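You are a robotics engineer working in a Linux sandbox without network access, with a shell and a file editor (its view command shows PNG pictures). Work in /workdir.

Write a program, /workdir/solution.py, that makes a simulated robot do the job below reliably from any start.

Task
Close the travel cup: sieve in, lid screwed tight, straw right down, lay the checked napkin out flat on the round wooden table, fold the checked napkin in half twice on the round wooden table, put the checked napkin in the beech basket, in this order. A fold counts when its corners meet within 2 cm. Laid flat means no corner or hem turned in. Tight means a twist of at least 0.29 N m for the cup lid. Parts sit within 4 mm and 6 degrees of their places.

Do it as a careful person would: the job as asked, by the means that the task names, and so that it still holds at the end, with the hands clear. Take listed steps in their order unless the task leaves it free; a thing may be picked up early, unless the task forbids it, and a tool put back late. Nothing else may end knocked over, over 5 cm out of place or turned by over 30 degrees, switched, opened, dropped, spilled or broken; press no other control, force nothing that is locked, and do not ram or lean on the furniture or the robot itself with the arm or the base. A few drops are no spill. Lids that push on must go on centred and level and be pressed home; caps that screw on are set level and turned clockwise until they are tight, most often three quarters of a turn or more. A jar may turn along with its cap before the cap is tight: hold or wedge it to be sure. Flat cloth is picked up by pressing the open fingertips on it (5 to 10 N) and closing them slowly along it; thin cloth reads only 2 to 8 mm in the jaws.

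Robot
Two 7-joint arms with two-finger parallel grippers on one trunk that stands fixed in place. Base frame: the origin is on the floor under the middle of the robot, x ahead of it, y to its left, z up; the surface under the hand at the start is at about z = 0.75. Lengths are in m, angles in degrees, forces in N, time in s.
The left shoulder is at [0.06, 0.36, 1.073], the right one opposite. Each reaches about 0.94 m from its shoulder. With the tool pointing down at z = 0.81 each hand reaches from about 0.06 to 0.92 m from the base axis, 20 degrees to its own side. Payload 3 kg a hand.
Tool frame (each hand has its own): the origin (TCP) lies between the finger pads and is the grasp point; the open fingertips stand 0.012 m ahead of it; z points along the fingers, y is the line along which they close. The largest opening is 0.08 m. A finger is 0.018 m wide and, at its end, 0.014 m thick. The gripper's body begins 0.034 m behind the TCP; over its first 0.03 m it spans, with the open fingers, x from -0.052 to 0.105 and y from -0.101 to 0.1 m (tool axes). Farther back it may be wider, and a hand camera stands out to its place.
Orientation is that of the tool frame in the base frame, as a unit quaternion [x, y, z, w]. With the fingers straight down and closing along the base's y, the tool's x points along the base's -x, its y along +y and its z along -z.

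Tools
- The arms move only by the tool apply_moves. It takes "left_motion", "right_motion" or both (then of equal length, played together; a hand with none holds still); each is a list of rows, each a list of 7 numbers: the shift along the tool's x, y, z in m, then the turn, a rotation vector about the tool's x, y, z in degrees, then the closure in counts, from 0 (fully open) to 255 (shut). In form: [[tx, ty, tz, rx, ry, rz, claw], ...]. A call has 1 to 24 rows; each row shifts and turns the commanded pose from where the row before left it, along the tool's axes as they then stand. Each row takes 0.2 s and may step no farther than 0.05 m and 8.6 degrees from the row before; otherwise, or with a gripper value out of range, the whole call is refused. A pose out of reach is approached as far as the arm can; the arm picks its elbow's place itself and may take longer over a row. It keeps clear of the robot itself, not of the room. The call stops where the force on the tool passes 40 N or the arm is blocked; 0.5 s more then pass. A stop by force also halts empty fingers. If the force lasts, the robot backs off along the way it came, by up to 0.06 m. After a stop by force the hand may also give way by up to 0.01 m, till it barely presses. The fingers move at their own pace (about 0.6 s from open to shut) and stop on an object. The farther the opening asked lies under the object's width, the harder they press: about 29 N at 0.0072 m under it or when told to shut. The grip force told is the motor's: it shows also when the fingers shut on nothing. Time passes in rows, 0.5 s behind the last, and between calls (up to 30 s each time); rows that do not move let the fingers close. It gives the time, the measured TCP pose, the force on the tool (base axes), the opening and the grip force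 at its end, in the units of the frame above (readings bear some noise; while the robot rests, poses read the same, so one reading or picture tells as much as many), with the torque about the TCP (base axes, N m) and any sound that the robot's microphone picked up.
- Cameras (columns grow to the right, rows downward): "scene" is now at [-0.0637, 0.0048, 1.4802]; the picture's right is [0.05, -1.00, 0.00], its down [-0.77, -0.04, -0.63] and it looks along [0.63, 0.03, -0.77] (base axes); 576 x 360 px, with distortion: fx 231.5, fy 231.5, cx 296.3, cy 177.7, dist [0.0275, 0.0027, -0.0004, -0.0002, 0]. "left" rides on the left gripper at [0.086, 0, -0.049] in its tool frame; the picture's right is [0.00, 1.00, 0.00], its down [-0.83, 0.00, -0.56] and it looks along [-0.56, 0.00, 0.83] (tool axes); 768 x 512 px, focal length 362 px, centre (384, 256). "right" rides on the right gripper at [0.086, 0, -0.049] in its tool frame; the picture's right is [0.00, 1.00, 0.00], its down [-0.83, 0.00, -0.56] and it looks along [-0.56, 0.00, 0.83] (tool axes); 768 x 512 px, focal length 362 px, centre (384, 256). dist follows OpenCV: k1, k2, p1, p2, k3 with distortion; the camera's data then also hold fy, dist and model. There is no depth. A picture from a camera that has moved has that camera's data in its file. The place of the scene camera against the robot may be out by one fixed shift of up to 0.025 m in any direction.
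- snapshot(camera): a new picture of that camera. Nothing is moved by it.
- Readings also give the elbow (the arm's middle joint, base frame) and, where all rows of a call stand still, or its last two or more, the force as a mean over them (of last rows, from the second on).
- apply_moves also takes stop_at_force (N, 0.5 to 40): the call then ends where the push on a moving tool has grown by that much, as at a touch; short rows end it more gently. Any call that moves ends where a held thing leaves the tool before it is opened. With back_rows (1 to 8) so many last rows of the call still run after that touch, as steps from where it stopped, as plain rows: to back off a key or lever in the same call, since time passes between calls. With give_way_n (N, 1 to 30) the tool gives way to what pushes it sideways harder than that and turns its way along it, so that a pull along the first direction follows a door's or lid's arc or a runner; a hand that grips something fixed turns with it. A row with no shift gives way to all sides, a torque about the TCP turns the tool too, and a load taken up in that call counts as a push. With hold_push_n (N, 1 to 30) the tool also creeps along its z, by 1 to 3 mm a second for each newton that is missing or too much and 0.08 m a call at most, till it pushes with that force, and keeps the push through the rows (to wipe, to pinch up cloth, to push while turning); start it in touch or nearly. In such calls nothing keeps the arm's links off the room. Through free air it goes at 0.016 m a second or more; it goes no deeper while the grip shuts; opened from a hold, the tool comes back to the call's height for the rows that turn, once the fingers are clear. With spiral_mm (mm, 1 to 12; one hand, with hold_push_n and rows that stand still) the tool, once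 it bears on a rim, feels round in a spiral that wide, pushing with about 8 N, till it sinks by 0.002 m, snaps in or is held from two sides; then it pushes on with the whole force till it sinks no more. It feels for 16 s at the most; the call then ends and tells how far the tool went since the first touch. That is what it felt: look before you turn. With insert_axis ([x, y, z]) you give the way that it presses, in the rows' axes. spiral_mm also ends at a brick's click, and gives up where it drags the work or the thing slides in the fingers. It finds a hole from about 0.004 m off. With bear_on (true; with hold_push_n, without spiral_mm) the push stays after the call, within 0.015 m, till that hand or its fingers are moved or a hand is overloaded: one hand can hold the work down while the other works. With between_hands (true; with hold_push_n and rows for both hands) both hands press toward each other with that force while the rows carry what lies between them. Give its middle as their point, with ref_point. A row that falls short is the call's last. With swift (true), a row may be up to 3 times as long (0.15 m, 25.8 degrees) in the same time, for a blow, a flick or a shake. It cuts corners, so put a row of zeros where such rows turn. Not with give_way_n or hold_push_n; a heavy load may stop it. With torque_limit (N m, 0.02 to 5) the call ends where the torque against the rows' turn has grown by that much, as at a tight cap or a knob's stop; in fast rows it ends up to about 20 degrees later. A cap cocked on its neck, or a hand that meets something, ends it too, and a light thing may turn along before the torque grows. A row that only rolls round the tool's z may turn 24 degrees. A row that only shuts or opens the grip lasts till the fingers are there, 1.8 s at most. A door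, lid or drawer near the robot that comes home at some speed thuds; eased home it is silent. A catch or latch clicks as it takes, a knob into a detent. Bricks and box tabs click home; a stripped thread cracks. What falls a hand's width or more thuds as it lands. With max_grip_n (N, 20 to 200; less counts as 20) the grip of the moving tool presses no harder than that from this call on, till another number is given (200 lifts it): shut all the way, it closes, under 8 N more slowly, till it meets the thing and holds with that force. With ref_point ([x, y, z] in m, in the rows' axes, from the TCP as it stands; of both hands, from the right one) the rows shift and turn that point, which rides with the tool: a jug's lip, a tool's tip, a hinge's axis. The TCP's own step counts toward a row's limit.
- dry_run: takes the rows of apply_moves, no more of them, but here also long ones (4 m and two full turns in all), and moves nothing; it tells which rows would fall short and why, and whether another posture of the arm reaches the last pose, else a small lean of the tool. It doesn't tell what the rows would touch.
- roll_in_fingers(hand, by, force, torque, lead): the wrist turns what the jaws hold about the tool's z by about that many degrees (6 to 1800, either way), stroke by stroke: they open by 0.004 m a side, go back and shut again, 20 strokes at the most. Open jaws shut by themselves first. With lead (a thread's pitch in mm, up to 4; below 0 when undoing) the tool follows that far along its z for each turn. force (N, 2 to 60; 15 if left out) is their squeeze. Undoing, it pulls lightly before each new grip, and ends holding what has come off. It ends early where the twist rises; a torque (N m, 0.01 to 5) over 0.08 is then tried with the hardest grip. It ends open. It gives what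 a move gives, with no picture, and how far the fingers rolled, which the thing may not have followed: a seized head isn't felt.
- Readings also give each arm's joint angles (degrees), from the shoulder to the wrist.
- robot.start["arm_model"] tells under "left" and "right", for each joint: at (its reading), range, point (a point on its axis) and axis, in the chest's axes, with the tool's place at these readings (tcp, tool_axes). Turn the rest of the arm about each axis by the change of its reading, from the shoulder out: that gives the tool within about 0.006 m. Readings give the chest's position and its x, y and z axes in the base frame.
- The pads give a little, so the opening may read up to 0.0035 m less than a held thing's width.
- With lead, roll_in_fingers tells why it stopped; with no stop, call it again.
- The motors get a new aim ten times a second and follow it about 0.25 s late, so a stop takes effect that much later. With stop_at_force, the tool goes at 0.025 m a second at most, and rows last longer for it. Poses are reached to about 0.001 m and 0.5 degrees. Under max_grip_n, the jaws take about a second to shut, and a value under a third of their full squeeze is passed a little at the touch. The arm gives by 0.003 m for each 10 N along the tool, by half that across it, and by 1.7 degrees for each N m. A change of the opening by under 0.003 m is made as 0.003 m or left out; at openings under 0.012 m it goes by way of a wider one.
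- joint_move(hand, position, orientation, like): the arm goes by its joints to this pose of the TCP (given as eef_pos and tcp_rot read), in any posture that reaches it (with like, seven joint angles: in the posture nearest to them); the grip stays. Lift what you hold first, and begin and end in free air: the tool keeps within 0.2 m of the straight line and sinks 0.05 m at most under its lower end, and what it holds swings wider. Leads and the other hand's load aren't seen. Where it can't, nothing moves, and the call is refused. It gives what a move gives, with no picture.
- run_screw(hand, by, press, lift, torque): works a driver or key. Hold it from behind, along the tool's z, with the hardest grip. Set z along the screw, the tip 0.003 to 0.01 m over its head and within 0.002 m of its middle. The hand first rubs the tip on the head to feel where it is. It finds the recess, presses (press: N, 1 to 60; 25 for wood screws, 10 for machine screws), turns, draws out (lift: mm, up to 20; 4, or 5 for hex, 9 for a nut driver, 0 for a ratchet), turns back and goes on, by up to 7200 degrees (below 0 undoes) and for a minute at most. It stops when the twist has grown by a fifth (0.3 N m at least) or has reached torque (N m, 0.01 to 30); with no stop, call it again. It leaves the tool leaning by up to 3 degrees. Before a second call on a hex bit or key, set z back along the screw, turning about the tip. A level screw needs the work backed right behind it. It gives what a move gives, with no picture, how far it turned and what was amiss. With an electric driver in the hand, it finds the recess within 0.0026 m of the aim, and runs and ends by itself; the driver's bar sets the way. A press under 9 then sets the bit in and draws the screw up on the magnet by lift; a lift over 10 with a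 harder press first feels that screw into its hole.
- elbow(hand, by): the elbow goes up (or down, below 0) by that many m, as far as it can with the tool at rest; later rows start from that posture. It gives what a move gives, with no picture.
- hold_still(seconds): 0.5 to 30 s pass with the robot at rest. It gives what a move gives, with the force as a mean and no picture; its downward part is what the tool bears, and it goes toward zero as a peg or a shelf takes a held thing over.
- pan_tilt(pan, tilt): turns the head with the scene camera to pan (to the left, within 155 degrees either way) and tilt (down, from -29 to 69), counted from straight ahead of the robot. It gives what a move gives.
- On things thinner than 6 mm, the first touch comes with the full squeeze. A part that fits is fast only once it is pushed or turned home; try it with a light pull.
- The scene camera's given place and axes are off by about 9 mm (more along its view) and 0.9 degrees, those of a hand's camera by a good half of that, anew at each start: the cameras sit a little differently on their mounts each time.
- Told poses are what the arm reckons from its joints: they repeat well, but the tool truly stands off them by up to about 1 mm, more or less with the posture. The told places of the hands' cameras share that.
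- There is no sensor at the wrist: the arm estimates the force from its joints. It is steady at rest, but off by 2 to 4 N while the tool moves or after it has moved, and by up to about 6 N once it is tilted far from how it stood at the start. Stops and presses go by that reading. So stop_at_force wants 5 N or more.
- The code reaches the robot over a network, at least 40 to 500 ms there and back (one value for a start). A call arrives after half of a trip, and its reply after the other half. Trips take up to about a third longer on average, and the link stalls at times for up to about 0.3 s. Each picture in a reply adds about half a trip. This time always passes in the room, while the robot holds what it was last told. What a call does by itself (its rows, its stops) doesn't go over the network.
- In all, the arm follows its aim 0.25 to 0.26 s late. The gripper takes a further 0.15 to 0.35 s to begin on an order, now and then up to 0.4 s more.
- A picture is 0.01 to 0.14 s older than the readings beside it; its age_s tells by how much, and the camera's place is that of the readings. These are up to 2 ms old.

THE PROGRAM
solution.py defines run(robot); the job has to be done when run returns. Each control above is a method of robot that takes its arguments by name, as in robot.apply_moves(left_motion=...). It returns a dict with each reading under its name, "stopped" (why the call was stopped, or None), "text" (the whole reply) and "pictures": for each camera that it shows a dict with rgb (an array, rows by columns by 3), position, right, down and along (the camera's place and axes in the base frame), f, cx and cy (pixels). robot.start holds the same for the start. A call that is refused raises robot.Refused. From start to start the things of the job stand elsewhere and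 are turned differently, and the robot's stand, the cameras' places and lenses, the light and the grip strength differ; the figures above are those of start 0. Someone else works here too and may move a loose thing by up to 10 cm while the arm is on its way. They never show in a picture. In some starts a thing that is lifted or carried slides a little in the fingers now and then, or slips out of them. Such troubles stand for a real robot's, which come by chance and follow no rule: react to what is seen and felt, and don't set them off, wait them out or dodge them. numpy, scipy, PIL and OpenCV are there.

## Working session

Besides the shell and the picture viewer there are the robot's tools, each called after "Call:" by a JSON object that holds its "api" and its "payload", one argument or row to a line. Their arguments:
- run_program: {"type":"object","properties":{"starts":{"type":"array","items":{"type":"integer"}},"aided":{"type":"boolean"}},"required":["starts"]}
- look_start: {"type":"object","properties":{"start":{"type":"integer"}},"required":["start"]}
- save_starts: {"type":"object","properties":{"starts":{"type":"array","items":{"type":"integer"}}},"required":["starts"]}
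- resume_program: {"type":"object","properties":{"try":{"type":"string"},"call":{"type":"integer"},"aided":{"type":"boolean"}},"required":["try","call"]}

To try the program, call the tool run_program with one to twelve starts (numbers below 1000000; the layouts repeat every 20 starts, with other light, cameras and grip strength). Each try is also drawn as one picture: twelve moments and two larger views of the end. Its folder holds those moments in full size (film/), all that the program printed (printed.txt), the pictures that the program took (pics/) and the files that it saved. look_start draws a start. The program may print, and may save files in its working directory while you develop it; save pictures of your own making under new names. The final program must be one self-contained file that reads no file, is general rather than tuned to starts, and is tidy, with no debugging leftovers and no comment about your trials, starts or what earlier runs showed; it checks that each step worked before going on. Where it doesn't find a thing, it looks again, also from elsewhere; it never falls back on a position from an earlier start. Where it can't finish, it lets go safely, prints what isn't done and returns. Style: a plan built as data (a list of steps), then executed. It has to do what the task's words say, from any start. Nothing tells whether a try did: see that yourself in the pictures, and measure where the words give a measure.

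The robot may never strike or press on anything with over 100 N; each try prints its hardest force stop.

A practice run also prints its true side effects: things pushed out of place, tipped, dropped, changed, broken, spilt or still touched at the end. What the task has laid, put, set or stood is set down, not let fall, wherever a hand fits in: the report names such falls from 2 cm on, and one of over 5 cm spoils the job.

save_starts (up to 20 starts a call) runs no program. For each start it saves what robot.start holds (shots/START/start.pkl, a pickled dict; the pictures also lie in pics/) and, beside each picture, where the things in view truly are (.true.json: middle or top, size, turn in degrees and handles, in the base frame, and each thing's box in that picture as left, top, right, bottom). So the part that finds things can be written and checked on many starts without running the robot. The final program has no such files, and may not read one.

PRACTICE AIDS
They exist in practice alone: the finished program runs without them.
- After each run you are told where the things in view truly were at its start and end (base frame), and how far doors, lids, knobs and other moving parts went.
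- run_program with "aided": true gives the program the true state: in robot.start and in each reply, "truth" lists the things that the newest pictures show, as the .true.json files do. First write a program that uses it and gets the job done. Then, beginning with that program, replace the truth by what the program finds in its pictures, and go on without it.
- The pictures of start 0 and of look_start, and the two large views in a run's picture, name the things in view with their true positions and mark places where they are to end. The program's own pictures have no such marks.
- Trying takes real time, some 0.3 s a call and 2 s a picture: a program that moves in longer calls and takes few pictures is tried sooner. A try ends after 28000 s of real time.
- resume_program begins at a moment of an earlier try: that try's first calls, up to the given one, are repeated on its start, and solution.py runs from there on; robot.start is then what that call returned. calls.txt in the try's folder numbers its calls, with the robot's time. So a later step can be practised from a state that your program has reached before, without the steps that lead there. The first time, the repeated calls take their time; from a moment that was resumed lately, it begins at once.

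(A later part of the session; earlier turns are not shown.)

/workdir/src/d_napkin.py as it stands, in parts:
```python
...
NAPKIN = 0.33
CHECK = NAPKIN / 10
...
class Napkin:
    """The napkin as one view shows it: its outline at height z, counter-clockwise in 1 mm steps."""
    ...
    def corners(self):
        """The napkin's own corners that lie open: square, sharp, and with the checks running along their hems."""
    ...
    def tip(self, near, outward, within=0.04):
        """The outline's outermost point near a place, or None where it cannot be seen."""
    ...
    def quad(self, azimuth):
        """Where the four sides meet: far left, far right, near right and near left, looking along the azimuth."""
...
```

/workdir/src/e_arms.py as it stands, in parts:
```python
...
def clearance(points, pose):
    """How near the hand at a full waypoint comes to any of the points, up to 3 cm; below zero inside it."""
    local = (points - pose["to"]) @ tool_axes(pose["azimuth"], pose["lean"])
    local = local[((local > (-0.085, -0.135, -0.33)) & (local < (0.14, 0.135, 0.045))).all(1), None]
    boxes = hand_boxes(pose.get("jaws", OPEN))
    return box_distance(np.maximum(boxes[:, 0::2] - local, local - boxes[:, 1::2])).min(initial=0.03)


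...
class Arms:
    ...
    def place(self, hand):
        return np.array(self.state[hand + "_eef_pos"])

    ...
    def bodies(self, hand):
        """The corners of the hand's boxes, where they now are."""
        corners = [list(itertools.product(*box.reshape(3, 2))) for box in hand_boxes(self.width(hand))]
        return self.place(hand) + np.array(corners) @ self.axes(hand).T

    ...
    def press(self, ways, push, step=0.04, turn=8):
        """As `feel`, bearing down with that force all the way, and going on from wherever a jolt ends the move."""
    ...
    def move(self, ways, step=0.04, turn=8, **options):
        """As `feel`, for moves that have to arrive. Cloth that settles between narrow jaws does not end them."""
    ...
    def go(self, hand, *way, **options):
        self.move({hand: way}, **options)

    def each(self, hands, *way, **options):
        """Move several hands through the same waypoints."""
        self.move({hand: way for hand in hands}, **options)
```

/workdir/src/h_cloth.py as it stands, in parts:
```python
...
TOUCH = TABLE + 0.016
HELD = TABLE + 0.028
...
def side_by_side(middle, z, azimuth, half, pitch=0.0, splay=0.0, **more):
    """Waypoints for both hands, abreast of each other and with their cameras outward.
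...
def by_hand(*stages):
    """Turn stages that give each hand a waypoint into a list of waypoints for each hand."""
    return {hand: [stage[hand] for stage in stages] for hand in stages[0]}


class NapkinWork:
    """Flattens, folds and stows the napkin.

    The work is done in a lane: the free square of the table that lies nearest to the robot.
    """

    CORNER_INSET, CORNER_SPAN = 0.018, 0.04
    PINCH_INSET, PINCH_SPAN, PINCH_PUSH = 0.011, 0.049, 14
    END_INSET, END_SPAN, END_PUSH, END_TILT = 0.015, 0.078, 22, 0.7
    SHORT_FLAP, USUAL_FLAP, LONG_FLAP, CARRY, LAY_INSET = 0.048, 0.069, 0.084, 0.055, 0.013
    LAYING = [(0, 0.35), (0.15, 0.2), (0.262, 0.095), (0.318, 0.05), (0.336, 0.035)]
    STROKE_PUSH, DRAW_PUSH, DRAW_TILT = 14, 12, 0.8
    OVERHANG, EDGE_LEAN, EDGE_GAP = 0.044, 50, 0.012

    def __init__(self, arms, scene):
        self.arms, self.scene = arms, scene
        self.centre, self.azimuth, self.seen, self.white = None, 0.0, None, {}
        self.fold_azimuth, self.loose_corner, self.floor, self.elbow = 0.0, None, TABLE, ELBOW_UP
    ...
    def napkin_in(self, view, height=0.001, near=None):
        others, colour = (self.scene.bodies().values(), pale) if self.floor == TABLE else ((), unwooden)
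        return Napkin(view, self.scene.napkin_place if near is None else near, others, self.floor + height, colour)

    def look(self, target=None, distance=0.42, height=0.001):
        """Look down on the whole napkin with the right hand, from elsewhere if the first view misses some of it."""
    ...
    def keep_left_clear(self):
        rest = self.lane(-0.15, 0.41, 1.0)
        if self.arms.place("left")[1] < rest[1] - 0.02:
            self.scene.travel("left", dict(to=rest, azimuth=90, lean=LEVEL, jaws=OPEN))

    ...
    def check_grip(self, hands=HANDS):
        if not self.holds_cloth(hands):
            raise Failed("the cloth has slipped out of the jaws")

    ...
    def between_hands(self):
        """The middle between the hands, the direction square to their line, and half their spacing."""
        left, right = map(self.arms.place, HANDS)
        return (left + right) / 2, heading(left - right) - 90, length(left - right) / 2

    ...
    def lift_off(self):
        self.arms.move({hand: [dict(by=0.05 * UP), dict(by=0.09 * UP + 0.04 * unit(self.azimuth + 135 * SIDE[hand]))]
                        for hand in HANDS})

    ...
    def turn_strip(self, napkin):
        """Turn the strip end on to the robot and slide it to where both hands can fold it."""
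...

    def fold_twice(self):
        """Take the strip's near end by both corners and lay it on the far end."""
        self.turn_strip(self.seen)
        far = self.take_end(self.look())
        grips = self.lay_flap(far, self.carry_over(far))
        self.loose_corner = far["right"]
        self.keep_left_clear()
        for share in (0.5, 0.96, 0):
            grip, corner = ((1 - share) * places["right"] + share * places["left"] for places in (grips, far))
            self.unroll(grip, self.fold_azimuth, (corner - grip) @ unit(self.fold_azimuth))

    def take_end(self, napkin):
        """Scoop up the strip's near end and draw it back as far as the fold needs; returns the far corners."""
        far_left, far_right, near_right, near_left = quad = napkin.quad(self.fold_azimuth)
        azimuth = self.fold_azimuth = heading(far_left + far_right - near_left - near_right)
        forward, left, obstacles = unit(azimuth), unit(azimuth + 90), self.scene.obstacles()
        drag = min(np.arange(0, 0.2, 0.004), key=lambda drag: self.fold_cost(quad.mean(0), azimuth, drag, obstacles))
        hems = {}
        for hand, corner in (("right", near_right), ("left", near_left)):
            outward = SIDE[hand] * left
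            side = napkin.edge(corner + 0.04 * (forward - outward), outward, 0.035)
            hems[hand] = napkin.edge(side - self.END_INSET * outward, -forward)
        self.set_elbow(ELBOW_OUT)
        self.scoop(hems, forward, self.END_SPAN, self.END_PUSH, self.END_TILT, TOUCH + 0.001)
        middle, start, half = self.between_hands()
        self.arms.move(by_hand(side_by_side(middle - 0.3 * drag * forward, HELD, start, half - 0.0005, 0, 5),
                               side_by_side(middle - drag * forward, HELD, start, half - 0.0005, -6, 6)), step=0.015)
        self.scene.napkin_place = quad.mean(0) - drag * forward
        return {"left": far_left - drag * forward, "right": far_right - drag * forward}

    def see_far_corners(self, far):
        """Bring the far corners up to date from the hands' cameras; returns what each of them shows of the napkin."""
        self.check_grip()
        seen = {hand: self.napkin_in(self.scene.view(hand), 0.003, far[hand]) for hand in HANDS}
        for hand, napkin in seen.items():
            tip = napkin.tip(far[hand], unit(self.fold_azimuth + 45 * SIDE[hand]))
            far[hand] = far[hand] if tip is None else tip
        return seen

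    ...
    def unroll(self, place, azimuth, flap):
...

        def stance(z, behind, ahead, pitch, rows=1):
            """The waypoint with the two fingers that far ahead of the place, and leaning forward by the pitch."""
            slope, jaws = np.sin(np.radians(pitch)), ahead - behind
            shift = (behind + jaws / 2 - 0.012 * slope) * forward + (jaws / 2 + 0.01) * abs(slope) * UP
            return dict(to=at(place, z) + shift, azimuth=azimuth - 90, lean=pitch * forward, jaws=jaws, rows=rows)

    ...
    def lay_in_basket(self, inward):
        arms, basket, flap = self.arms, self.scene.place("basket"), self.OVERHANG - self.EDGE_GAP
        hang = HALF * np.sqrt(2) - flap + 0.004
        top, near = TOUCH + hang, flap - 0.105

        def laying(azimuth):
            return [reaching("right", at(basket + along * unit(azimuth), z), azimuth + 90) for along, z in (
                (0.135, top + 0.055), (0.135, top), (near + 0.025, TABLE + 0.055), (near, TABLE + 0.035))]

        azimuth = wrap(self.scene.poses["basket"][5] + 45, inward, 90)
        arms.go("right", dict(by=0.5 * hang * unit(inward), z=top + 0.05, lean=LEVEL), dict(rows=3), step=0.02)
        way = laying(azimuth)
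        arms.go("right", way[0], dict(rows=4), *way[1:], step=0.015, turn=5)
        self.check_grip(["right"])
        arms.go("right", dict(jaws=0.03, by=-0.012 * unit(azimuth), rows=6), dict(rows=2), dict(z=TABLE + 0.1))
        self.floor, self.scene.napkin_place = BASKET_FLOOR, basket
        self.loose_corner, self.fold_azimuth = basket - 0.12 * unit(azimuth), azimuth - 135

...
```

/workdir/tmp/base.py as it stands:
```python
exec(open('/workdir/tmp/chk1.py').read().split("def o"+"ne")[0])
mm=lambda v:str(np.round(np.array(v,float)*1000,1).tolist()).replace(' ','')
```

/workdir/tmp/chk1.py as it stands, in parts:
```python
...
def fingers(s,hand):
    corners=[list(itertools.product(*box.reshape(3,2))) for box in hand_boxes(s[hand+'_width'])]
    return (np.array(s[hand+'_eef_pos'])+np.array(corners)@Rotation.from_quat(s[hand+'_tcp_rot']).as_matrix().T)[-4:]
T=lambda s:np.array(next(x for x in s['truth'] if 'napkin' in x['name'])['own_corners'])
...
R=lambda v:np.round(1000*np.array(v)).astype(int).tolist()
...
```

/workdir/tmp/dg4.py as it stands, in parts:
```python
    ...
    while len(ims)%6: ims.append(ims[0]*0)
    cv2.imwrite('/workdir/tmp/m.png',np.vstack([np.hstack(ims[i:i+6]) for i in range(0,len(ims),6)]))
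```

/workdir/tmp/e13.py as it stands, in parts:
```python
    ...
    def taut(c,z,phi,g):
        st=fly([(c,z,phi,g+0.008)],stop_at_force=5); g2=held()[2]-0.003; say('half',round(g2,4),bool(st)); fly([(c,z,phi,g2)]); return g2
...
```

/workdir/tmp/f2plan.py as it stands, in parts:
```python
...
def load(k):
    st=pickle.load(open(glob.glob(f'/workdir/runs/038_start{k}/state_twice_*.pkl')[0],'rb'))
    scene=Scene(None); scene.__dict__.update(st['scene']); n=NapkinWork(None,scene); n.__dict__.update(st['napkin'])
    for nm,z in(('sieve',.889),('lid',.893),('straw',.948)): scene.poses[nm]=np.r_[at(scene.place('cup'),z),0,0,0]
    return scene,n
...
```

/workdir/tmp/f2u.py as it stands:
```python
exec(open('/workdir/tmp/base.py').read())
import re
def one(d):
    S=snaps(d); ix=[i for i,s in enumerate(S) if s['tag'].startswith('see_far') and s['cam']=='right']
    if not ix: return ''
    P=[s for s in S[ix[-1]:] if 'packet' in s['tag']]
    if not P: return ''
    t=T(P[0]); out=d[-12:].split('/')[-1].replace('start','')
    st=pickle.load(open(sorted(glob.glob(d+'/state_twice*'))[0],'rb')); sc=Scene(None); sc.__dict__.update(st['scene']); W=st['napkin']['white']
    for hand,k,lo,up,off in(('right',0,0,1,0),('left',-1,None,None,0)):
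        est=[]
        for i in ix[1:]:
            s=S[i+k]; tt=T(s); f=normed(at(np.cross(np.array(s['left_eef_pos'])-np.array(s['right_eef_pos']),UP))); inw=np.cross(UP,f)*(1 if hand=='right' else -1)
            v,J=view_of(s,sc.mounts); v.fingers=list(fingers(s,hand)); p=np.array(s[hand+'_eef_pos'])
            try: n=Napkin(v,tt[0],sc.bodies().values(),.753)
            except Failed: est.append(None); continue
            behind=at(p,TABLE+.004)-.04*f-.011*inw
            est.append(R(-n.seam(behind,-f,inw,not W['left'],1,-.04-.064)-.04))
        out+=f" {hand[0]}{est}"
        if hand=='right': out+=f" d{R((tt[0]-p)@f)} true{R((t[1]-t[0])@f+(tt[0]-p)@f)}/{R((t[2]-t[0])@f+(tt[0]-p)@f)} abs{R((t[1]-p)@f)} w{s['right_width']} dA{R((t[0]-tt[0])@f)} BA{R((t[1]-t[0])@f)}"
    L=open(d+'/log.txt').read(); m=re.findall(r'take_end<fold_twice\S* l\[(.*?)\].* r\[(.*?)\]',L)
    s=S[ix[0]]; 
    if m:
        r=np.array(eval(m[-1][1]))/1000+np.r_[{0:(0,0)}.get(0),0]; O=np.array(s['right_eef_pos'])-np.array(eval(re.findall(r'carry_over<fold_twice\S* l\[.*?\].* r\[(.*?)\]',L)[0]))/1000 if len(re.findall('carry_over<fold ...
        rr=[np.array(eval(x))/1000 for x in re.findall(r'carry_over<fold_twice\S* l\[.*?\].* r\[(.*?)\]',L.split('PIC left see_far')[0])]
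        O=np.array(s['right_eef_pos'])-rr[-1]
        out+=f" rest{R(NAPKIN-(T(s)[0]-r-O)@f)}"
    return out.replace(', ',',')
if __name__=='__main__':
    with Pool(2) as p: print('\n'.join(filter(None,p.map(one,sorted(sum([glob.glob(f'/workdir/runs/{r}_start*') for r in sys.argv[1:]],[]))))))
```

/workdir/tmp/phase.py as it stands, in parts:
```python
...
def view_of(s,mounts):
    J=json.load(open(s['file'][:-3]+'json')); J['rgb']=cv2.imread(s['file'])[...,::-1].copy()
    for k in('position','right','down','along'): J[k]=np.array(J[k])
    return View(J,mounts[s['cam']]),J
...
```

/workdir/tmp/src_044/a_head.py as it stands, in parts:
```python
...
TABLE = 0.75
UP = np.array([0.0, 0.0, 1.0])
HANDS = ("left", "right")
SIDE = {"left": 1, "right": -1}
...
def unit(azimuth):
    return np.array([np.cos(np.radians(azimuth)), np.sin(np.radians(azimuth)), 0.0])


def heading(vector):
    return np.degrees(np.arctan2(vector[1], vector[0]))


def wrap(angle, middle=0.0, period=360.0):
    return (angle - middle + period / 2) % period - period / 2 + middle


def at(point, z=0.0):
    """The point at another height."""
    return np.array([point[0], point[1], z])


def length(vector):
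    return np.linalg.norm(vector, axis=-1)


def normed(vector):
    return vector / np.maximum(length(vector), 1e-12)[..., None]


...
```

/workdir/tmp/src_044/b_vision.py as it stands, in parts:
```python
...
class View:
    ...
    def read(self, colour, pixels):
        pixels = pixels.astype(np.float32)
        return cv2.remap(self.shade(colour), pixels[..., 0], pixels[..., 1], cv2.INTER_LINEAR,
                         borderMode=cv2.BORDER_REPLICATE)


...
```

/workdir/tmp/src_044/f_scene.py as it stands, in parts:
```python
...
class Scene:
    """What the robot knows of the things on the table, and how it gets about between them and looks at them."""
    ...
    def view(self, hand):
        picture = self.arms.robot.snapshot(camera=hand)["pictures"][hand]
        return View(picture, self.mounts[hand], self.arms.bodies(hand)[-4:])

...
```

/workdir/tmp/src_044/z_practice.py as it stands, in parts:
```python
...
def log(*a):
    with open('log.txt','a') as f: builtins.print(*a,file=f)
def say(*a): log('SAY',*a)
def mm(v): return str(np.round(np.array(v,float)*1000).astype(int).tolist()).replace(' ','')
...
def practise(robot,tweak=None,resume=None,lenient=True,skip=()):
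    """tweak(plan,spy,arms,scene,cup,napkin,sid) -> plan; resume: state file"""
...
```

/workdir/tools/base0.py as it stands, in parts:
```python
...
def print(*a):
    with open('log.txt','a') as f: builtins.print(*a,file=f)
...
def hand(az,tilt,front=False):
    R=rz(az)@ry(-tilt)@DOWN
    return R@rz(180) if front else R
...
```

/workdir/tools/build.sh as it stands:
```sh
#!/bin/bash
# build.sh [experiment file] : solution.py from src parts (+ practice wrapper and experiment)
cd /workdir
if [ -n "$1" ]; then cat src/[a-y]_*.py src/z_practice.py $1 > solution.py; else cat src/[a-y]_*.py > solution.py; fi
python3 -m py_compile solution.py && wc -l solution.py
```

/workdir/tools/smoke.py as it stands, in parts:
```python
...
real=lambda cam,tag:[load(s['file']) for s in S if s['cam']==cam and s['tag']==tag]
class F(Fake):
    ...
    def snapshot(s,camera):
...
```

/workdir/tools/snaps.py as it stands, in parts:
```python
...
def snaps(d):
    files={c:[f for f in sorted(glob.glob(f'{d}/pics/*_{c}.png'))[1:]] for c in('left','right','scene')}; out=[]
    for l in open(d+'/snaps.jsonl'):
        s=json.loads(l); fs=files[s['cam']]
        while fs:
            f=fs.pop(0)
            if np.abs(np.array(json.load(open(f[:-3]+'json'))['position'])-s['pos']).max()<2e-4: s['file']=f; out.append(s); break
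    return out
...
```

```bash
cd /workdir; cat > tmp/f2v.py <<'E'
exec(open('/workdir/tmp/base.py').read())
import re
def one(d):
    S=snaps(d); ix=[i for i,s in enumerate(S) if s['tag'].startswith('see_far') and s['cam']=='right']
    if len(ix)<2: return ''
    P=[s for s in S[ix[-1]:] if 'packet' in s['tag']]
    if not P: return ''
    t=T(P[0]); out=d[-12:].split('/')[-1].replace('start','')
    st=pickle.load(open(sorted(glob.glob(d+'/state_twice*'))[0],'rb')); sc=Scene(None); sc.__dict__.update(st['scene']); W=st['napkin']['white']
    s0=S[ix[0]-2]; v,J=view_of(s0,sc.mounts); v.fingers=list(fingers(s0,'right')); t0=T(s0); n=Napkin(v,t0.mean(0),sc.bodies().values(),.752)
    q=n.quad(heading(t0[0]-t0[1])); f=unit(heading(q[0]+q[1]-q[2]-q[3])); l=np.cross(UP,f); c=lambda v:R([v@f,v@l])
    L=open(d+'/log.txt').read(); pre=L.split('PIC left see_far')[0]
    g=lambda tag:[np.array(eval(x))/1000 for x in re.findall(tag+r'<fold_twice\S* l\[(.*?)\].* r\[(.*?)\]',pre)[-1]]
    O=np.array(S[ix[0]]['right_eef_pos'])-g('carry_over')[1]; taut=dict(zip(HANDS,[p+O for p in g('take_end')])); drag=(q[2]+q[3]-taut['left']-taut['right'])@f/2+.068
    seam={}; far={}; 
    for hand,k in(('right',0),('left',-1)):
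        far[hand]=[]; est=q[int(hand=='right')]-drag*f
        for i in ix:
            s=S[i+k]; inw=l*(1 if hand=='right' else -1); v,J=view_of(s,sc.mounts); v.fingers=list(fingers(s,hand)); p=np.array(s[hand+'_eef_pos'])
            n=Napkin(v,est,sc.bodies().values(),.753); tip=n.tip(est,normed(f-inw)); est=est if tip is None else tip; far[hand].append((est,p,tip is not None))
            if i==ix[1]: seam[hand]=R(-n.seam(at(p,TABLE+.004)-.04*f-.011*inw,-f,inw,not W['left'],1,-.04-.064)-.04)
    out+=f" drag{R(drag)}"
    for hand in('right','left'):
        F=far[hand]; out+=f" | {hand[0]} seam{seam[hand]} rest{R(NAPKIN-(F[0][0]-taut[hand])@f)} side{R((F[0][0]-q[int(hand=='right')])@l)}"+''.join(f" {c(e-F[0][0])}{'' if ok else '?'}d{R((e-p)@f)}" for e,p,ok in F[1:])
    s=P[0]; v,J=view_of(s,sc.mounts); v.fingers=[]
    return (seam['right']<58,seam['left']<58),(out+f" | B{c(t[1]-t[0])}").replace(', ',',')
if __name__=='__main__':
    with Pool(2) as p: print('\n'.join(r[1] for r in sorted(filter(None,p.map(one,sorted(sum([glob.glob(f'/workdir/runs/{r}_start*') for r in sys.argv[1:]],[])))))))
E
python3 tmp/f2v.py 039 041 042 044
```

```text
039_15 drag151 | r seam72 rest75 side-22 [0,0]d66 | l seam77 rest62 side-24 [-1,1]d68 | B[-3,-14]
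039_6 drag95 | r seam66 rest64 side-4 [0,-1]d66 | l seam64 rest51 side-18 [-22,26]d45 | B[-1,-8]
041_100 drag165 | r seam66 rest63 side-3 [-1,0]d67 | l seam68 rest63 side-1 [-1,0]d66 | B[-2,15]
041_101 drag106 | r seam68 rest63 side1 [-1,-1]d65 | l seam67 rest51 side-14 [-6,13]d61 | B[4,0]
041_104 drag172 | r seam67 rest65 side1 [1,-1]d64 | l seam64 rest46 side-15 [-5,14]d67 | B[2,6]
041_105 drag162 | r seam75 rest48 side15 [13,8]d81 [15,9]d75 | l seam71 rest66 side13 [2,8]d70 [2,9]d70 | B[4,18]
041_111 drag169 | r seam69 rest66 side-4 [-2,-3]d62 [-7,-5]d56 | l seam64 rest61 side-32 [15,5]d74 [14,5]d66 | B[10,4]
041_116 drag169 | r seam78 rest49 side4 [15,5]d82 [22,6]d60 | l seam66 rest51 side-13 [-3,20]d65 [1,22]d47 | B[22,8]
042_0 drag162 | r seam67 rest64 side7 [1,1]d68 | l seam64 rest49 side-6 [-1,13]d67 | B[-1,-2]
042_3 drag152 | r seam66 rest56 side10 [-1,3]d68 | l seam66 rest53 side-10 [-7,14]d61 | B[4,7]
042_4 drag169 | r seam67 rest64 side4 [-2,0]d65 [-7,-2]d60 | l seam65 rest56 side-10 [4,-2]d72 [3,-2]d67 | B[7,0]
044_200 drag171 | r seam65 rest65 side-2 [2,0]d70 [1,0]d64 | l seam65 rest62 side-5 [0,1]d69 [-1,2]d65 | B[2,-4]
044_203 drag178 | r seam66 rest65 side2 [2,0]d68 [0,0]d64 | l seam63 rest48 side-13 [-2,5]d70 [-8,14]d59 | B[7,0]
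044_204 drag169 | r seam66 rest65 side2 [0,0]d67 | l seam65 rest56 side-6 [-3,7]d66 | B[-1,-1]
044_205 drag163 | r seam76 rest48 side16 [17,9]d85 [18,10]d81 | l seam70 rest66 side14 [1,8]d69 [2,10]d69 | B[0,11]
044_207 drag118 | r seam67 rest66 side4 [-1,-2]d64 [-7,-4]d58 | l seam64 rest49 side-11 [0,-1]d70 [0,-4]d64 | B[9,-3]
044_209 drag111 | r seam65 rest64 side4 [2,0]d70 | l seam68 rest66 side4 [2,1]d70 | B[-3,-2]
044_210 drag20 | r seam67 rest62 side-2 [3,-1]d68 [2,-2]d65 | l seam65 rest47 side-17 [2,2]d75 [2,6]d66 | B[5,-2]
044_211 drag168 | r seam67 rest59 side5 [2,4]d69 [1,4]d67 | l seam64 rest48 side-17 [6,1]d74 [2,13]d63 | B[9,9]
044_215 drag183 | r seam65 rest56 side6 [1,6]d69 [-3,14]d61 | l seam70 rest62 side-12 [2,2]d71 [2,1]d70 | B[35,26]
039_4 drag93 | r seam65 rest64 side-10 [3,2]d70 [4,2]d67 | l seam54 rest45 side0 [2,-25]d77 [-4,-13]d45 | B[0,-12]
039_9 drag101 | r seam64 rest63 side-4 [1,-5]d67 [4,-12]d66 | l seam50 rest44 side-19 [12,-8]d70 [26,-12]d63 | B[-5,5]
041_112 drag107 | r seam66 rest65 side-5 [3,3]d69 [3,2]d63 | l seam53 rest45 side-34 [1,14]d69 [7,15]d59 | B[6,5]
041_117 drag124 | r seam68 rest62 side6 [2,1]d68 [0,-1]d64 | l seam51 rest33 side-9 [-2,0]d66 [-6,16]d51 | B[7,10]
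042_10 drag2 | r seam66 rest61 side8 [1,0]d70 [0,0]d66 | l seam49 rest48 side0 [-12,11]d55 [-11,13]d45 | B[3,4]
044_212 drag106 | r seam66 rest68 side11 [0,0]d69 [-6,-4]d61 | l seam53 rest62 side8 [-1,1]d67 [0,-3]d59 | B[15,5]
039_14 drag100 | r seam53 rest62 side4 [-5,-6]d62 [3,-5]d54 | l seam60 rest52 side-7 [10,-11]d78 [13,-4]d74 | B[18,19]
039_2 drag98 | r seam52 rest48 side26 [-6,-2]d60 [6,4]d55 | l seam64 rest54 side14 [-4,9]d62 [-4,15]d62 | B[-5,-2]
039_3 drag105 | r seam52 rest47 side11 [-7,-3]d60 [6,0]d56 | l seam65 rest57 side2 [-1,4]d66 [2,8]d66 | B[-4,1]
039_5 drag164 | r seam55 rest48 side23 [-3,-1]d64 [9,6]d62 | l seam67 rest65 side16 [0,2]d67 [0,8]d66 | B[-8,-2]
039_8 drag99 | r seam55 rest61 side-8 [3,3]d69 [23,10]d74 | l seam65 rest51 side-21 [0,4]d68 [0,19]d62 | B[-6,-5]
041_109 drag109 | r seam48 rest80 side-17 [4,3]d68 [11,4]d52 | l seam67 rest53 side0 [0,0]?d78 [-9,-27]d54 | B[34,11]
041_115 drag160 | r seam50 rest76 side-19 [0,1]d67 [12,3]d57 | l seam69 rest61 side0 [0,0]?d73 [3,-34]d61 | B[29,15]
042_15 drag158 | r seam52 rest48 side7 [-5,-2]d63 [0,1]d55 | l seam69 rest65 side7 [1,-2]d68 [-1,1]d59 | B[-1,-11]
042_2 drag160 | r seam48 rest48 side12 [-10,-2]d57 [3,-3]d55 | l seam68 rest50 side-2 [6,-3]d74 [13,3]d74 | B[-3,-8]
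042_5 drag163 | r seam52 rest48 side13 [-7,-4]d63 [-7,-4]?d48 | l seam69 rest68 side10 [3,-2]d72 [3,-2]d63 | B[3,3]
042_9 drag104 | r seam51 rest48 side19 [-7,-3]d61 [-5,-4]d48 | l seam65 rest55 side10 [-5,7]d63 [-3,7]d58 | B[-1,-3]
044_206 drag171 | r seam53 rest48 side11 [-9,-5]d60 [-10,-6]d48 | l seam65 rest50 side-4 [6,-5]d75 [6,-3]d66 | B[3,-4]
039_1 drag87 | r seam53 rest45 side6 [-2,-2]d67 [14,4]d65 | l seam53 rest51 side-7 [6,-5]d72 [9,13]d59 | B[-8,-2]
041_107 drag111 | r seam54 rest45 side0 [-1,-6]d63 [5,-6]d56 | l seam51 rest31 side-18 [4,-3]d73 [1,1]d66 | B[-3,3]
```

```bash
cd /workdir; cat > tmp/lv.py <<'E'
exec(open('/workdir/tmp/base.py').read())
ims=[]
for a in sys.argv[1:]:
    d='/workdir/runs/'+a.replace('_','_start'); S=snaps(d); ix=[i for i,s in enumerate(S) if s['tag'].startswith('see_far') and s['cam']=='left']
    P=[s for s in S[ix[-1]:] if 'packet' in s['tag']]
    for s in (S[ix[0]],S[ix[1]],S[ix[1]+1],P[0]):
        im=cv2.resize(cv2.imread(s['file']),(400,267),interpolation=cv2.INTER_AREA); cv2.putText(im,a+' '+s['cam'],(4,16),0,.55,(0,255,255),2); ims.append(im)
cv2.imwrite('/workdir/tmp/m.png',np.vstack([np.hstack(ims[i:i+4]) for i in range(0,len(ims),4)]))
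E
python3 tmp/lv.py 044_207 044_209 044_212 044_205 044_206
```

```text
(no output)
```

View /workdir/tmp/m.png

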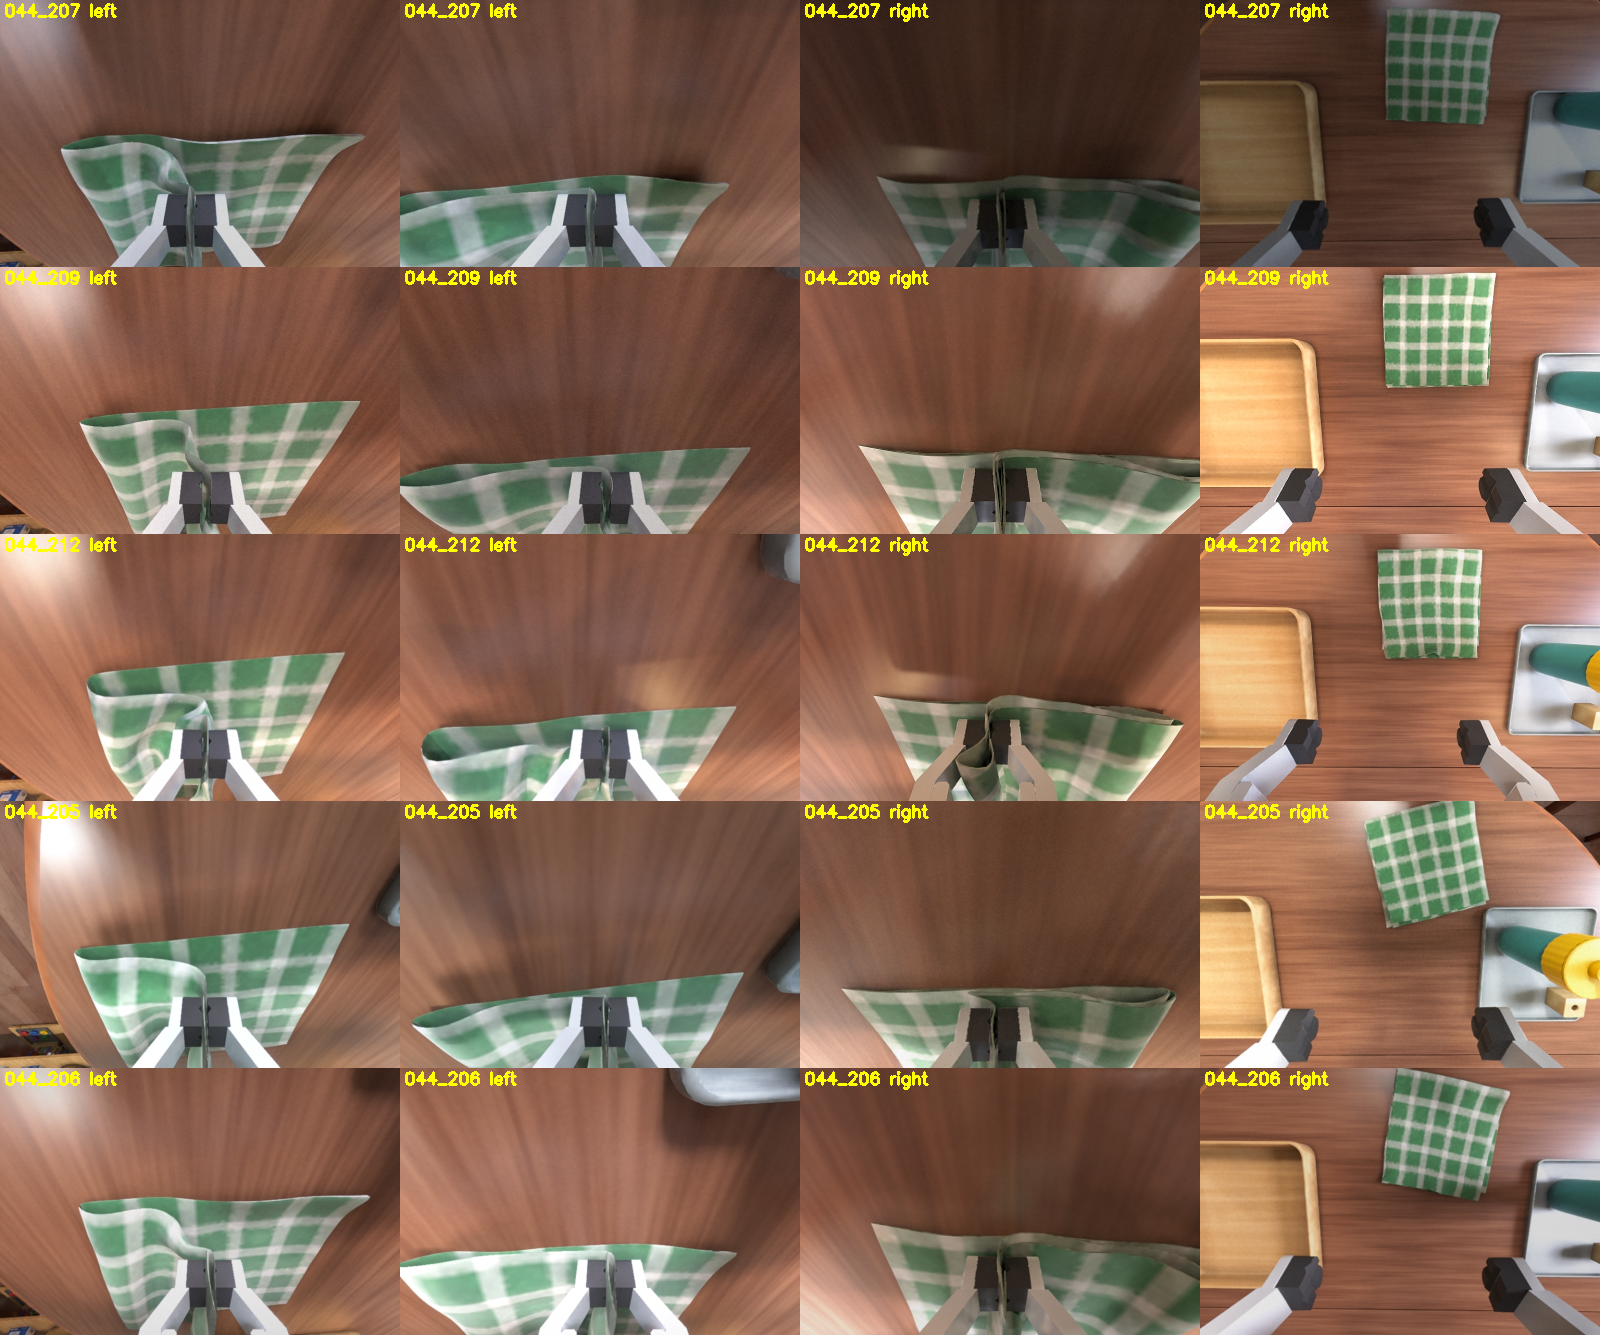

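```bash
cd /workdir; python3 - <<'E'
f='src/h_cloth.py'; s=open(f).read()
def sub(a,b):
    global s
    assert s.count(a)==1,(a,s.count(a)); s=s.replace(a,b)
i=s.index('    def fold_twice(self):'); j=s.index('    def take_end(self')
s=s[:i]+'''    def fold_twice(self):
        """Take the strip's near end by both corners and lay it on the far end."""
        self.turn_strip(self.seen)
        self.take_end(self.look())
        grips = self.lay_end(*self.carry_over())
        self.keep_left_clear()
        for share in (0.5, 0.96, 0):
            self.unroll((1 - share) * grips["right"] + share * grips["left"])

'''+s[j:]
sub('"""Scoop up the strip\'s near end and draw it back as far as the fold needs; returns the far corners."""','"""Scoop up the strip\'s near end and draw it back as far as the fold needs."""')
sub('''        self.scene.napkin_place = quad.mean(0) - drag * forward
        return {"left": far_left - drag * forward, "right": far_right - drag * forward}
''','''        self.scene.napkin_place, self.loose_corner = quad.mean(0) - drag * forward, far_right - drag * forward
''')
i=s.index('    def see_far_corners(self'); j=s.index('        def stance(z, behind')
s=s[:i]+'''    def see_far_corner(self):
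        """Bring the strip's far right corner up to date from the right hand's camera."""
        self.check_grip()
        napkin = self.napkin_in(self.scene.view("right"), 0.003, self.loose_corner)
        tip = napkin.tip(self.loose_corner, unit(self.fold_azimuth - 45))
        self.loose_corner = self.loose_corner if tip is None else tip

    def gathered(self, hand):
        """How much cloth the jaws have gathered, give or take whole checks, by the pattern ahead of them."""
        forward, inward = unit(self.fold_azimuth), unit(self.fold_azimuth - 90 * SIDE[hand])
        ahead = at(self.arms.place(hand), TABLE + 0.003) + 0.06 * forward - 0.008 * inward
        napkin = self.napkin_in(self.scene.view(hand), 0.003, ahead)
        return -napkin.seam(ahead, forward, inward, not self.white["left"]) - 0.06

    def over_far_end(self, flap, stagger, back, z, pitch, splay, **more):
        """Waypoints that far back from where the held end is to be pinned: a flap's length short of the far end.

        The left hand is ahead of the right one by the stagger. Both keep room for opening their jaws.
        """
        forward, left, obstacles = unit(self.fold_azimuth), unit(self.fold_azimuth + 90), self.scene.obstacles()
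        half = np.sqrt(self.between_hands()[2] ** 2 - stagger ** 2 / 4)
        middle = self.loose_corner - (flap + back) * forward + (self.LAY_INSET + half) * left
        poses = side_by_side(middle, z, self.fold_azimuth, half, pitch, splay, **more)
        poses["left"]["to"] += stagger * forward
        for pose in list(poses.values()) * 10:
            if clearance(obstacles, dict(pose, to=pose["to"] + 0.02 * forward, jaws=0.04)) < 0.003:
                pose["to"] -= 0.003 * forward
        return poses

    def carry_over(self):
        """Carry the held end over the strip; returns the flap and the stagger that will make the two ends meet.

        A flap is the cloth that the jaws have gathered. What is left of the strip tells how long the right one is.
        """
        arms, (middle, start, half), azimuth = self.arms, self.between_hands(), self.fold_azimuth
        taut, left_flap = {hand: at(arms.place(hand)) for hand in HANDS}, self.gathered("left")
        over, forward = partial(self.over_far_end, self.USUAL_FLAP, 0), unit(azimuth)
        arms.move(by_hand(side_by_side(middle + 0.01 * forward, HELD + 0.007, start, half, -6, 6),
                          side_by_side(middle + self.CARRY * forward, HELD + self.CARRY, start, half, 0, 6),
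                          over(self.CARRY, TOUCH + self.CARRY, 0, 6), over(0.03, TOUCH + 0.035, 4, 4),
                          {hand: dict(rows=2) for hand in HANDS}), step=0.015)
        self.see_far_corner()
        rest = at(self.loose_corner) + self.END_INSET * unit(azimuth + 90) - taut["right"]
        self.fold_azimuth += np.clip(wrap(heading(rest) - azimuth), -6, 6)
        flap = NAPKIN - length(rest)
        longer = wrap(left_flap, max(0.056, flap - 0.008), CHECK) - flap
        stagger = (taut["left"] - taut["right"]) @ unit(self.fold_azimuth) - 2 * longer
        return flap + 0.005, np.clip(stagger, -0.026, 0.026) * (abs(longer) > 0.008)

    def lay_end(self, flap, stagger):
        """Pin the held end down, anew if the strip has shifted under it, and let go; returns where the hands were."""
        arms, forward, over = self.arms, unit(self.fold_azimuth), partial(self.over_far_end, flap, stagger)
        for _ in range(3):
            arms.move(by_hand(over(0.035, TOUCH + 0.038, 4, 4), over(0.001, TOUCH + 0.005, 4, 3),
                              over(0, TOUCH + 0.003, 4, 3, rows=2)), step=0.015)
            arms.press({hand: [dict(rows=4)] for hand in HANDS}, 6)
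            self.see_far_corner()
            if length((over(0, TOUCH, 4, 3)["right"]["to"] - arms.place("right"))[:2]) < 0.0065:
                break
            arms.each(HANDS, dict(by=0.008 * UP))
        grips = {hand: arms.place(hand) for hand in HANDS}
        arms.press({hand: [dict(jaws=0.04, by=0.019 * forward + 0.001 * UP, rows=4), dict(rows=2)] for hand in HANDS}, 6)
        arms.each(HANDS, dict(z=TOUCH + 0.009, rows=2), dict(z=TOUCH + 0.06), step=0.015)
        self.lift_off()
        return grips

    def unroll(self, place):
        """Lay the gathered hem out: one finger pins the cloth while the other strokes on, and so up to the hem."""
        arms, azimuth, forward = self.arms, self.fold_azimuth, unit(self.fold_azimuth)
        hem = np.clip((self.loose_corner - place) @ forward - 0.008, 0.035, 0.076)

'''+s[j:]
sub("SHORT_FLAP, USUAL_FLAP, LONG_FLAP, CARRY, LAY_INSET = 0.048, 0.069, 0.084, 0.055, 0.013","SHORT_FLAP, USUAL_FLAP, CARRY, LAY_INSET = 0.048, 0.069, 0.055, 0.013")
sub('''        arms.go("right", dict(jaws=0.03, by=-0.012 * unit(azimuth), rows=6), dict(rows=2), dict(z=TABLE + 0.1))
''','''        arms.go("right", dict(jaws=0.022, by=-0.009 * unit(azimuth), rows=5), dict(by=-0.022 * unit(azimuth), rows=4),
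                dict(rows=1), dict(z=TABLE + 0.1))
''')
open(f,'w').write(s)
E
cat > tmp/x45.py <<'E'

INSET={0:.03,1:.03,5:.03,10:.03,15:.03,2:.03,4:.04,9:.04,3:.04,6:.04,7:.04,12:.04}
def virtual(scene):
    ob=scene.obstacles
    def obstacles(*but):
        keep=dict(scene.poses); real=ob(*but)
        if 'cup' not in keep: return real
        for nm,z in(('sieve',.889),('lid',.893),('straw',.948)): scene.poses[nm]=np.r_[at(scene.place('cup'),z),0,0,0]
        both=np.vstack([ob(*but),real[real[:,2]>.9]]); scene.poses.update(keep); return both
    scene.obstacles=obstacles; scene.watch=lambda *a:None
def instrument(n,spy,arms):
    co,sf,bl=n.carry_over,n.see_far_corner,Napkin.bluntness
    def carry_over():
        g=[wrap(n.gathered(h),.058,CHECK) for h in HANDS]; az=n.fold_azimuth; r=co(); say('G',mm(g),'flap,stag',mm(r),'psi',round(n.fold_azimuth-az,1)); return r
    def see():
        sf(); f=unit(n.fold_azimuth); v=n.loose_corner-arms.place('right'); t=spy.T[0]+spy.O-arms.place('right'); say('d',mm([v@f,v@np.cross(UP,f)]),mm([t@f])); spy.snapshot('left')
    def blunt(self,c): b=bl(self,c); log('BLUNT',mm([b])); return b
    n.carry_over,n.see_far_corner,Napkin.bluntness=carry_over,see,blunt
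def tweak(plan,spy,arms,scene,cup,n,sid):
    virtual(scene); instrument(n,spy,arms); n.CORNER_INSET=INSET[sid]
    return [s for s in plan if not any(k in s.name for k in('sieve','lid','straw'))]
SKIP=()
def run(robot): practise(robot,tweak,lenient=True,skip=SKIP)
E
tools/build.sh tmp/x45.py; cat tools/smoke.py | head -30; python3 tools/smoke.py 0 2>&1 | tail -8
```

```text
2067 solution.py
"""smoke test: kinematic fake robot with a flat rendered table; napkin state from the calling step"""
import sys,os,pickle,json,traceback,time; sys.path.insert(0,'/workdir/tools')
import numpy as np,cv2
from fake import Fake; from vis import load; from snaps import snaps
from scipy.spatial.transform import Rotation as Rot
os.makedirs('/workdir/tmp/dry',exist_ok=True); os.chdir('/workdir/tmp/dry'); os.system('rm -f log.txt snaps.jsonl')
G={}; exec(compile(open('/workdir/solution.py').read(),'solution.py','exec'),G)
k=int(sys.argv[1]); O=np.r_[G['SHIFT'][k],0]; S=snaps(f'/workdir/runs/032_start{k}')
mount=pickle.load(open('/workdir/tmp/cal021b.pkl','rb'))
real=lambda cam,tag:[load(s['file']) for s in S if s['cam']==cam and s['tag']==tag]
class F(Fake):
    near={}; rect=None; draped=1e9
    def __init__(s,k):
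        super().__init__(k); s.worst=1
    def apply_moves(s,**kw):
        for h in('left','right'):
            if h+'_motion' in kw:
                p=np.array(s.st[h+'_eef_pos']); R=Rot.from_quat(s.st[h+'_tcp_rot'])
                for r in kw[h+'_motion']:
                    p=p+R.apply(r[:3]); R=R*Rot.from_rotvec(r[3:6],degrees=True); f=R.as_matrix()[:,2]; w=p-0.207*f-G['SHOULDER'][h]
                    sp=min(0.719-np.hypot(w@f,np.linalg.norm(np.cross(w,f))-0.088),np.hypot(w@f,np.linalg.norm(np.cross(w,f))-0.088)-0.21)
                    if sp<0.0: print('\nREACH',h,round(sp,3),np.round(p-O,3),[x.name for x in traceback.extract_stack()[-8:-1]]); break
                    sc=G.get('SC')
                    if sc and 'block' in sc.poses and (step:=[x.name for x in traceback.extract_stack()]) :
                        q=((sc.obstacles()-p)@R.as_matrix())[:,None]; B=G['hand_boxes'](0.08*(1-r[6]/255)); c=np.linalg.norm(np.maximum(np.maximum(B[:,0::2]-q,q-B[:,1::2]),0),axis=2).min()
                        key=h[0]+':'+'<'.join(x for x in step[::-1] if x not in('apply_moves','call','feel','move','go','each','practise','run','<module>','sl','dr','do','execute'))
                        if c<min(0.014,s.near.get(key,(1,))[0]): s.near[key]=(round(float(c),4),G['mm'](p-O))
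        return super().apply_moves(**kw)
    def joint_move(s,**k): s.st[k['hand']+'_eef_pos']=np.array(k['position']); s.st[k['hand']+'_tcp_rot']=np.array(k['orientation']); return dict(s.st)
    def snapshot(s,camera):
NEAR r:follow<press<land<take_up<pinch_midline<fold_once (0.0065, '[550,-521,767]')
NEAR l:follow<take_up<pinch_midline<fold_once (0.0078, '[550,-211,767]')
NEAR r:follow<take_up<pinch_midline<fold_once (0.0065, '[550,-521,767]')
NEAR l:follow<carry<fold_once (0.0081, '[586,-215,918]')
NEAR r:follow<carry<fold_once (0.009, '[550,-520,797]')
NEAR r:follow<land<draw_top<even_out (0.0122, '[515,-505,767]')
NEAR r:follow<press<land<draw_top<even_out (0.0122, '[515,-505,767]')
NEAR r:follow<draw_top<even_out (0.0122, '[516,-505,767]')
```

```bash
cd /workdir; grep "SAY\|Error" tmp/dry/log.txt | cut -c1-200 | tail -22; sed -n 30,70p tools/smoke.py | cut -c1-260
```

```text
SAY 0
SAY undone 0 t 3
TypeError: 'NoneType' object is not subscriptable
SAY CRASH TypeError("'NoneType' object is not subscriptable")
    def snapshot(s,camera):
        names=[f.name for f in traceback.extract_stack()]; fr={f.f_code.co_name:f for f,_ in traceback.walk_stack(None)}
        if camera=='scene': return dict(pictures={camera:load(f'/workdir/shots/{k}/pics/000_scene.png')})
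        if 'survey' in names: return dict(pictures={camera:s.q[camera].pop(0)})
        if 'flatten' in names and s.st['time']<s.draped: return dict(pictures={camera:real('right','')[0 if 'look' in names else -1]})
        n=G['NW']
        if 'flatten' in names and 'shake_out' not in names: s.rect=(n.lane(-0.02),.33,.33,0)
        if 'is_flat' in names: s.rect=(n.lane(0),.33,.33,0)
        if 'draw_within_reach' in names: s.rect=(n.lane(-fr['draw_within_reach'].f_locals['back']),.33,.33,0)
        if 'strip_hems' in names or 'is_strip' in names: s.rect=(n.scene.napkin_place if s.rect[1]>.2 else s.rect[0],.168,.33,0)
        if 'fold_twice' in names and 'look' in names and 'packet' not in names: s.rect=(s.slid,.33,.168,n.fold_azimuth)
        if 'see_far_corners' in names and s.rect[1]>.2: s.rect=(n.scene.napkin_place+0.0825*G['unit'](n.fold_azimuth),.165,.165,n.fold_azimuth)
        if n.floor>.75: s.rect=(n.scene.place('basket'),.165,.165,n.fold_azimuth)
        p=np.array(s.st[camera+'_eef_pos']); R=Rot.from_quat(s.st[camera+'_tcp_rot']).as_matrix()
        c=dict(position=p+R@[0.086,0,-0.049],right=R[:,1],down=R@[-0.827,0,-0.5622],along=R@[-0.5622,0,0.827],f=362.5,cx=384.,cy=256.,rgb=np.zeros((512,768,3)))
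        v=G['View'](c,n.scene.mounts[camera]); px=np.stack(np.meshgrid(np.arange(768.),np.arange(512.)),-1); im=np.zeros((512,768,3),np.uint8)+np.uint8([180,115,85])
        P=v.points(px,.751)-s.rect[0]; a=P@G['unit'](s.rect[3])+s.rect[1]/2; b=P@G['unit'](s.rect[3]+90)+s.rect[2]/2; m=(a>0)&(a<s.rect[1])&(b>0)&(b<s.rect[2])
        im[m]=(215,220,205); im[m&(a%.033<.0225)&(b%.033<.0225)]=(85,160,100)
        P=np.abs(v.points(px,.788)-O-(.651,-.656,0)); im[(P[...,0]<.116)&(P[...,1]<.116)&~m]=(200,140,70); c["rgb"]=im; cv2.imwrite("last.png",im[:,:,::-1])
        return dict(pictures={camera:c})
f=F(k); slide=G['NapkinWork'].slide
def sl(self,*a): slide(self,*a); f.slid=G['at'](self.arms.place('right'),.751)
G['NapkinWork'].slide=sl; drape=G['NapkinWork'].drape
def dr(self): drape(self); f.draped=0
G['NapkinWork'].drape=dr
bodies=G['Arms'].bodies; view=G['Scene'].view
def vw(self,hand):
    v=view(self,hand); G['SC']=self
    if 'block' in self.poses:
        for n,z in(('sieve',.889),('lid',.893),('straw',.948)): self.poses[n][:3]=G['at'](self.place('cup'),z)
    if np.linalg.norm(v.position-self.arms.place(hand)-self.arms.axes(hand)@[0.086,0,-0.049])>0.018: v.fingers=[]
    return v
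G['Scene'].view=vw
init=G['NapkinWork'].__init__
def ini(self,*a): init(self,*a); G['NW']=self
G['NapkinWork'].__init__=ini; tc=G['Napkin'].top_corner; cnt=[0]
def top(self,tip,inward,w):
    tc(self,tip,inward,w); cnt[0]+=1; big=cnt[0]%12; return tip+(.02 if big<5 else .004)*G['unit'](inward[0])+(.012 if big<7 else .002)*G['unit'](inward[1]),.9
G['Napkin'].top_corner=top
import glob
def survey(self):
```

```bash
cd /workdir; sed -i "s/if 'see_far_corners' in names and s.rect\[1\]>.2: s.rect=(n.scene.napkin_place+0.0825\*G\['unit'\](n.fold_azimuth),.165,.165,n.fold_azimuth)/if 'gathered' in names: s.rect=(n.scene.napkin_place,.33,.168,n.fold_azimuth)\n        if 'see_far_corner' in names and s.rect[1]>.2: s.rect=(n.scene.napkin_place+0.0825*G['unit'](n.fold_azimuth),.165,.165,n.fold_azimuth)/" tools/smoke.py; sed -i "s/t=spy.T\[0\]+spy.O-arms.place('right');/t=v if spy.T is None else spy.T[0]+spy.O-arms.place('right');/" tmp/x45.py; tools/build.sh tmp/x45.py; for k in 0 5; do python3 tools/smoke.py $k 2>&1 | grep -i "reach\|lay_end\|carry_over\|lay_in"; grep "SAY\|Error" tmp/dry/log.txt | cut -c1-200 | tail -22 | tr '\n' ' '; done
```

```text
2067 solution.py
NEAR r:follow<lay_in_basket<stow (0.0108, '[577,-730,785]')
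SAY 0 SAY undone 0 t 3 SAY d [97,-11] [97] SAY G [74,73] flap,stag [79,0] psi 0.5 SAY d [79,-13] [79] SAY undone 0 t 239 NEAR r:follow<lay_in_basket<stow (0.0108, '[577,-730,785]')
SAY 5 SAY undone 0 t 3 SAY d [97,-10] [97] SAY G [73,74] flap,stag [79,0] psi 0.5 SAY d [78,-14] [78] SAY undone 0 t 253 
```

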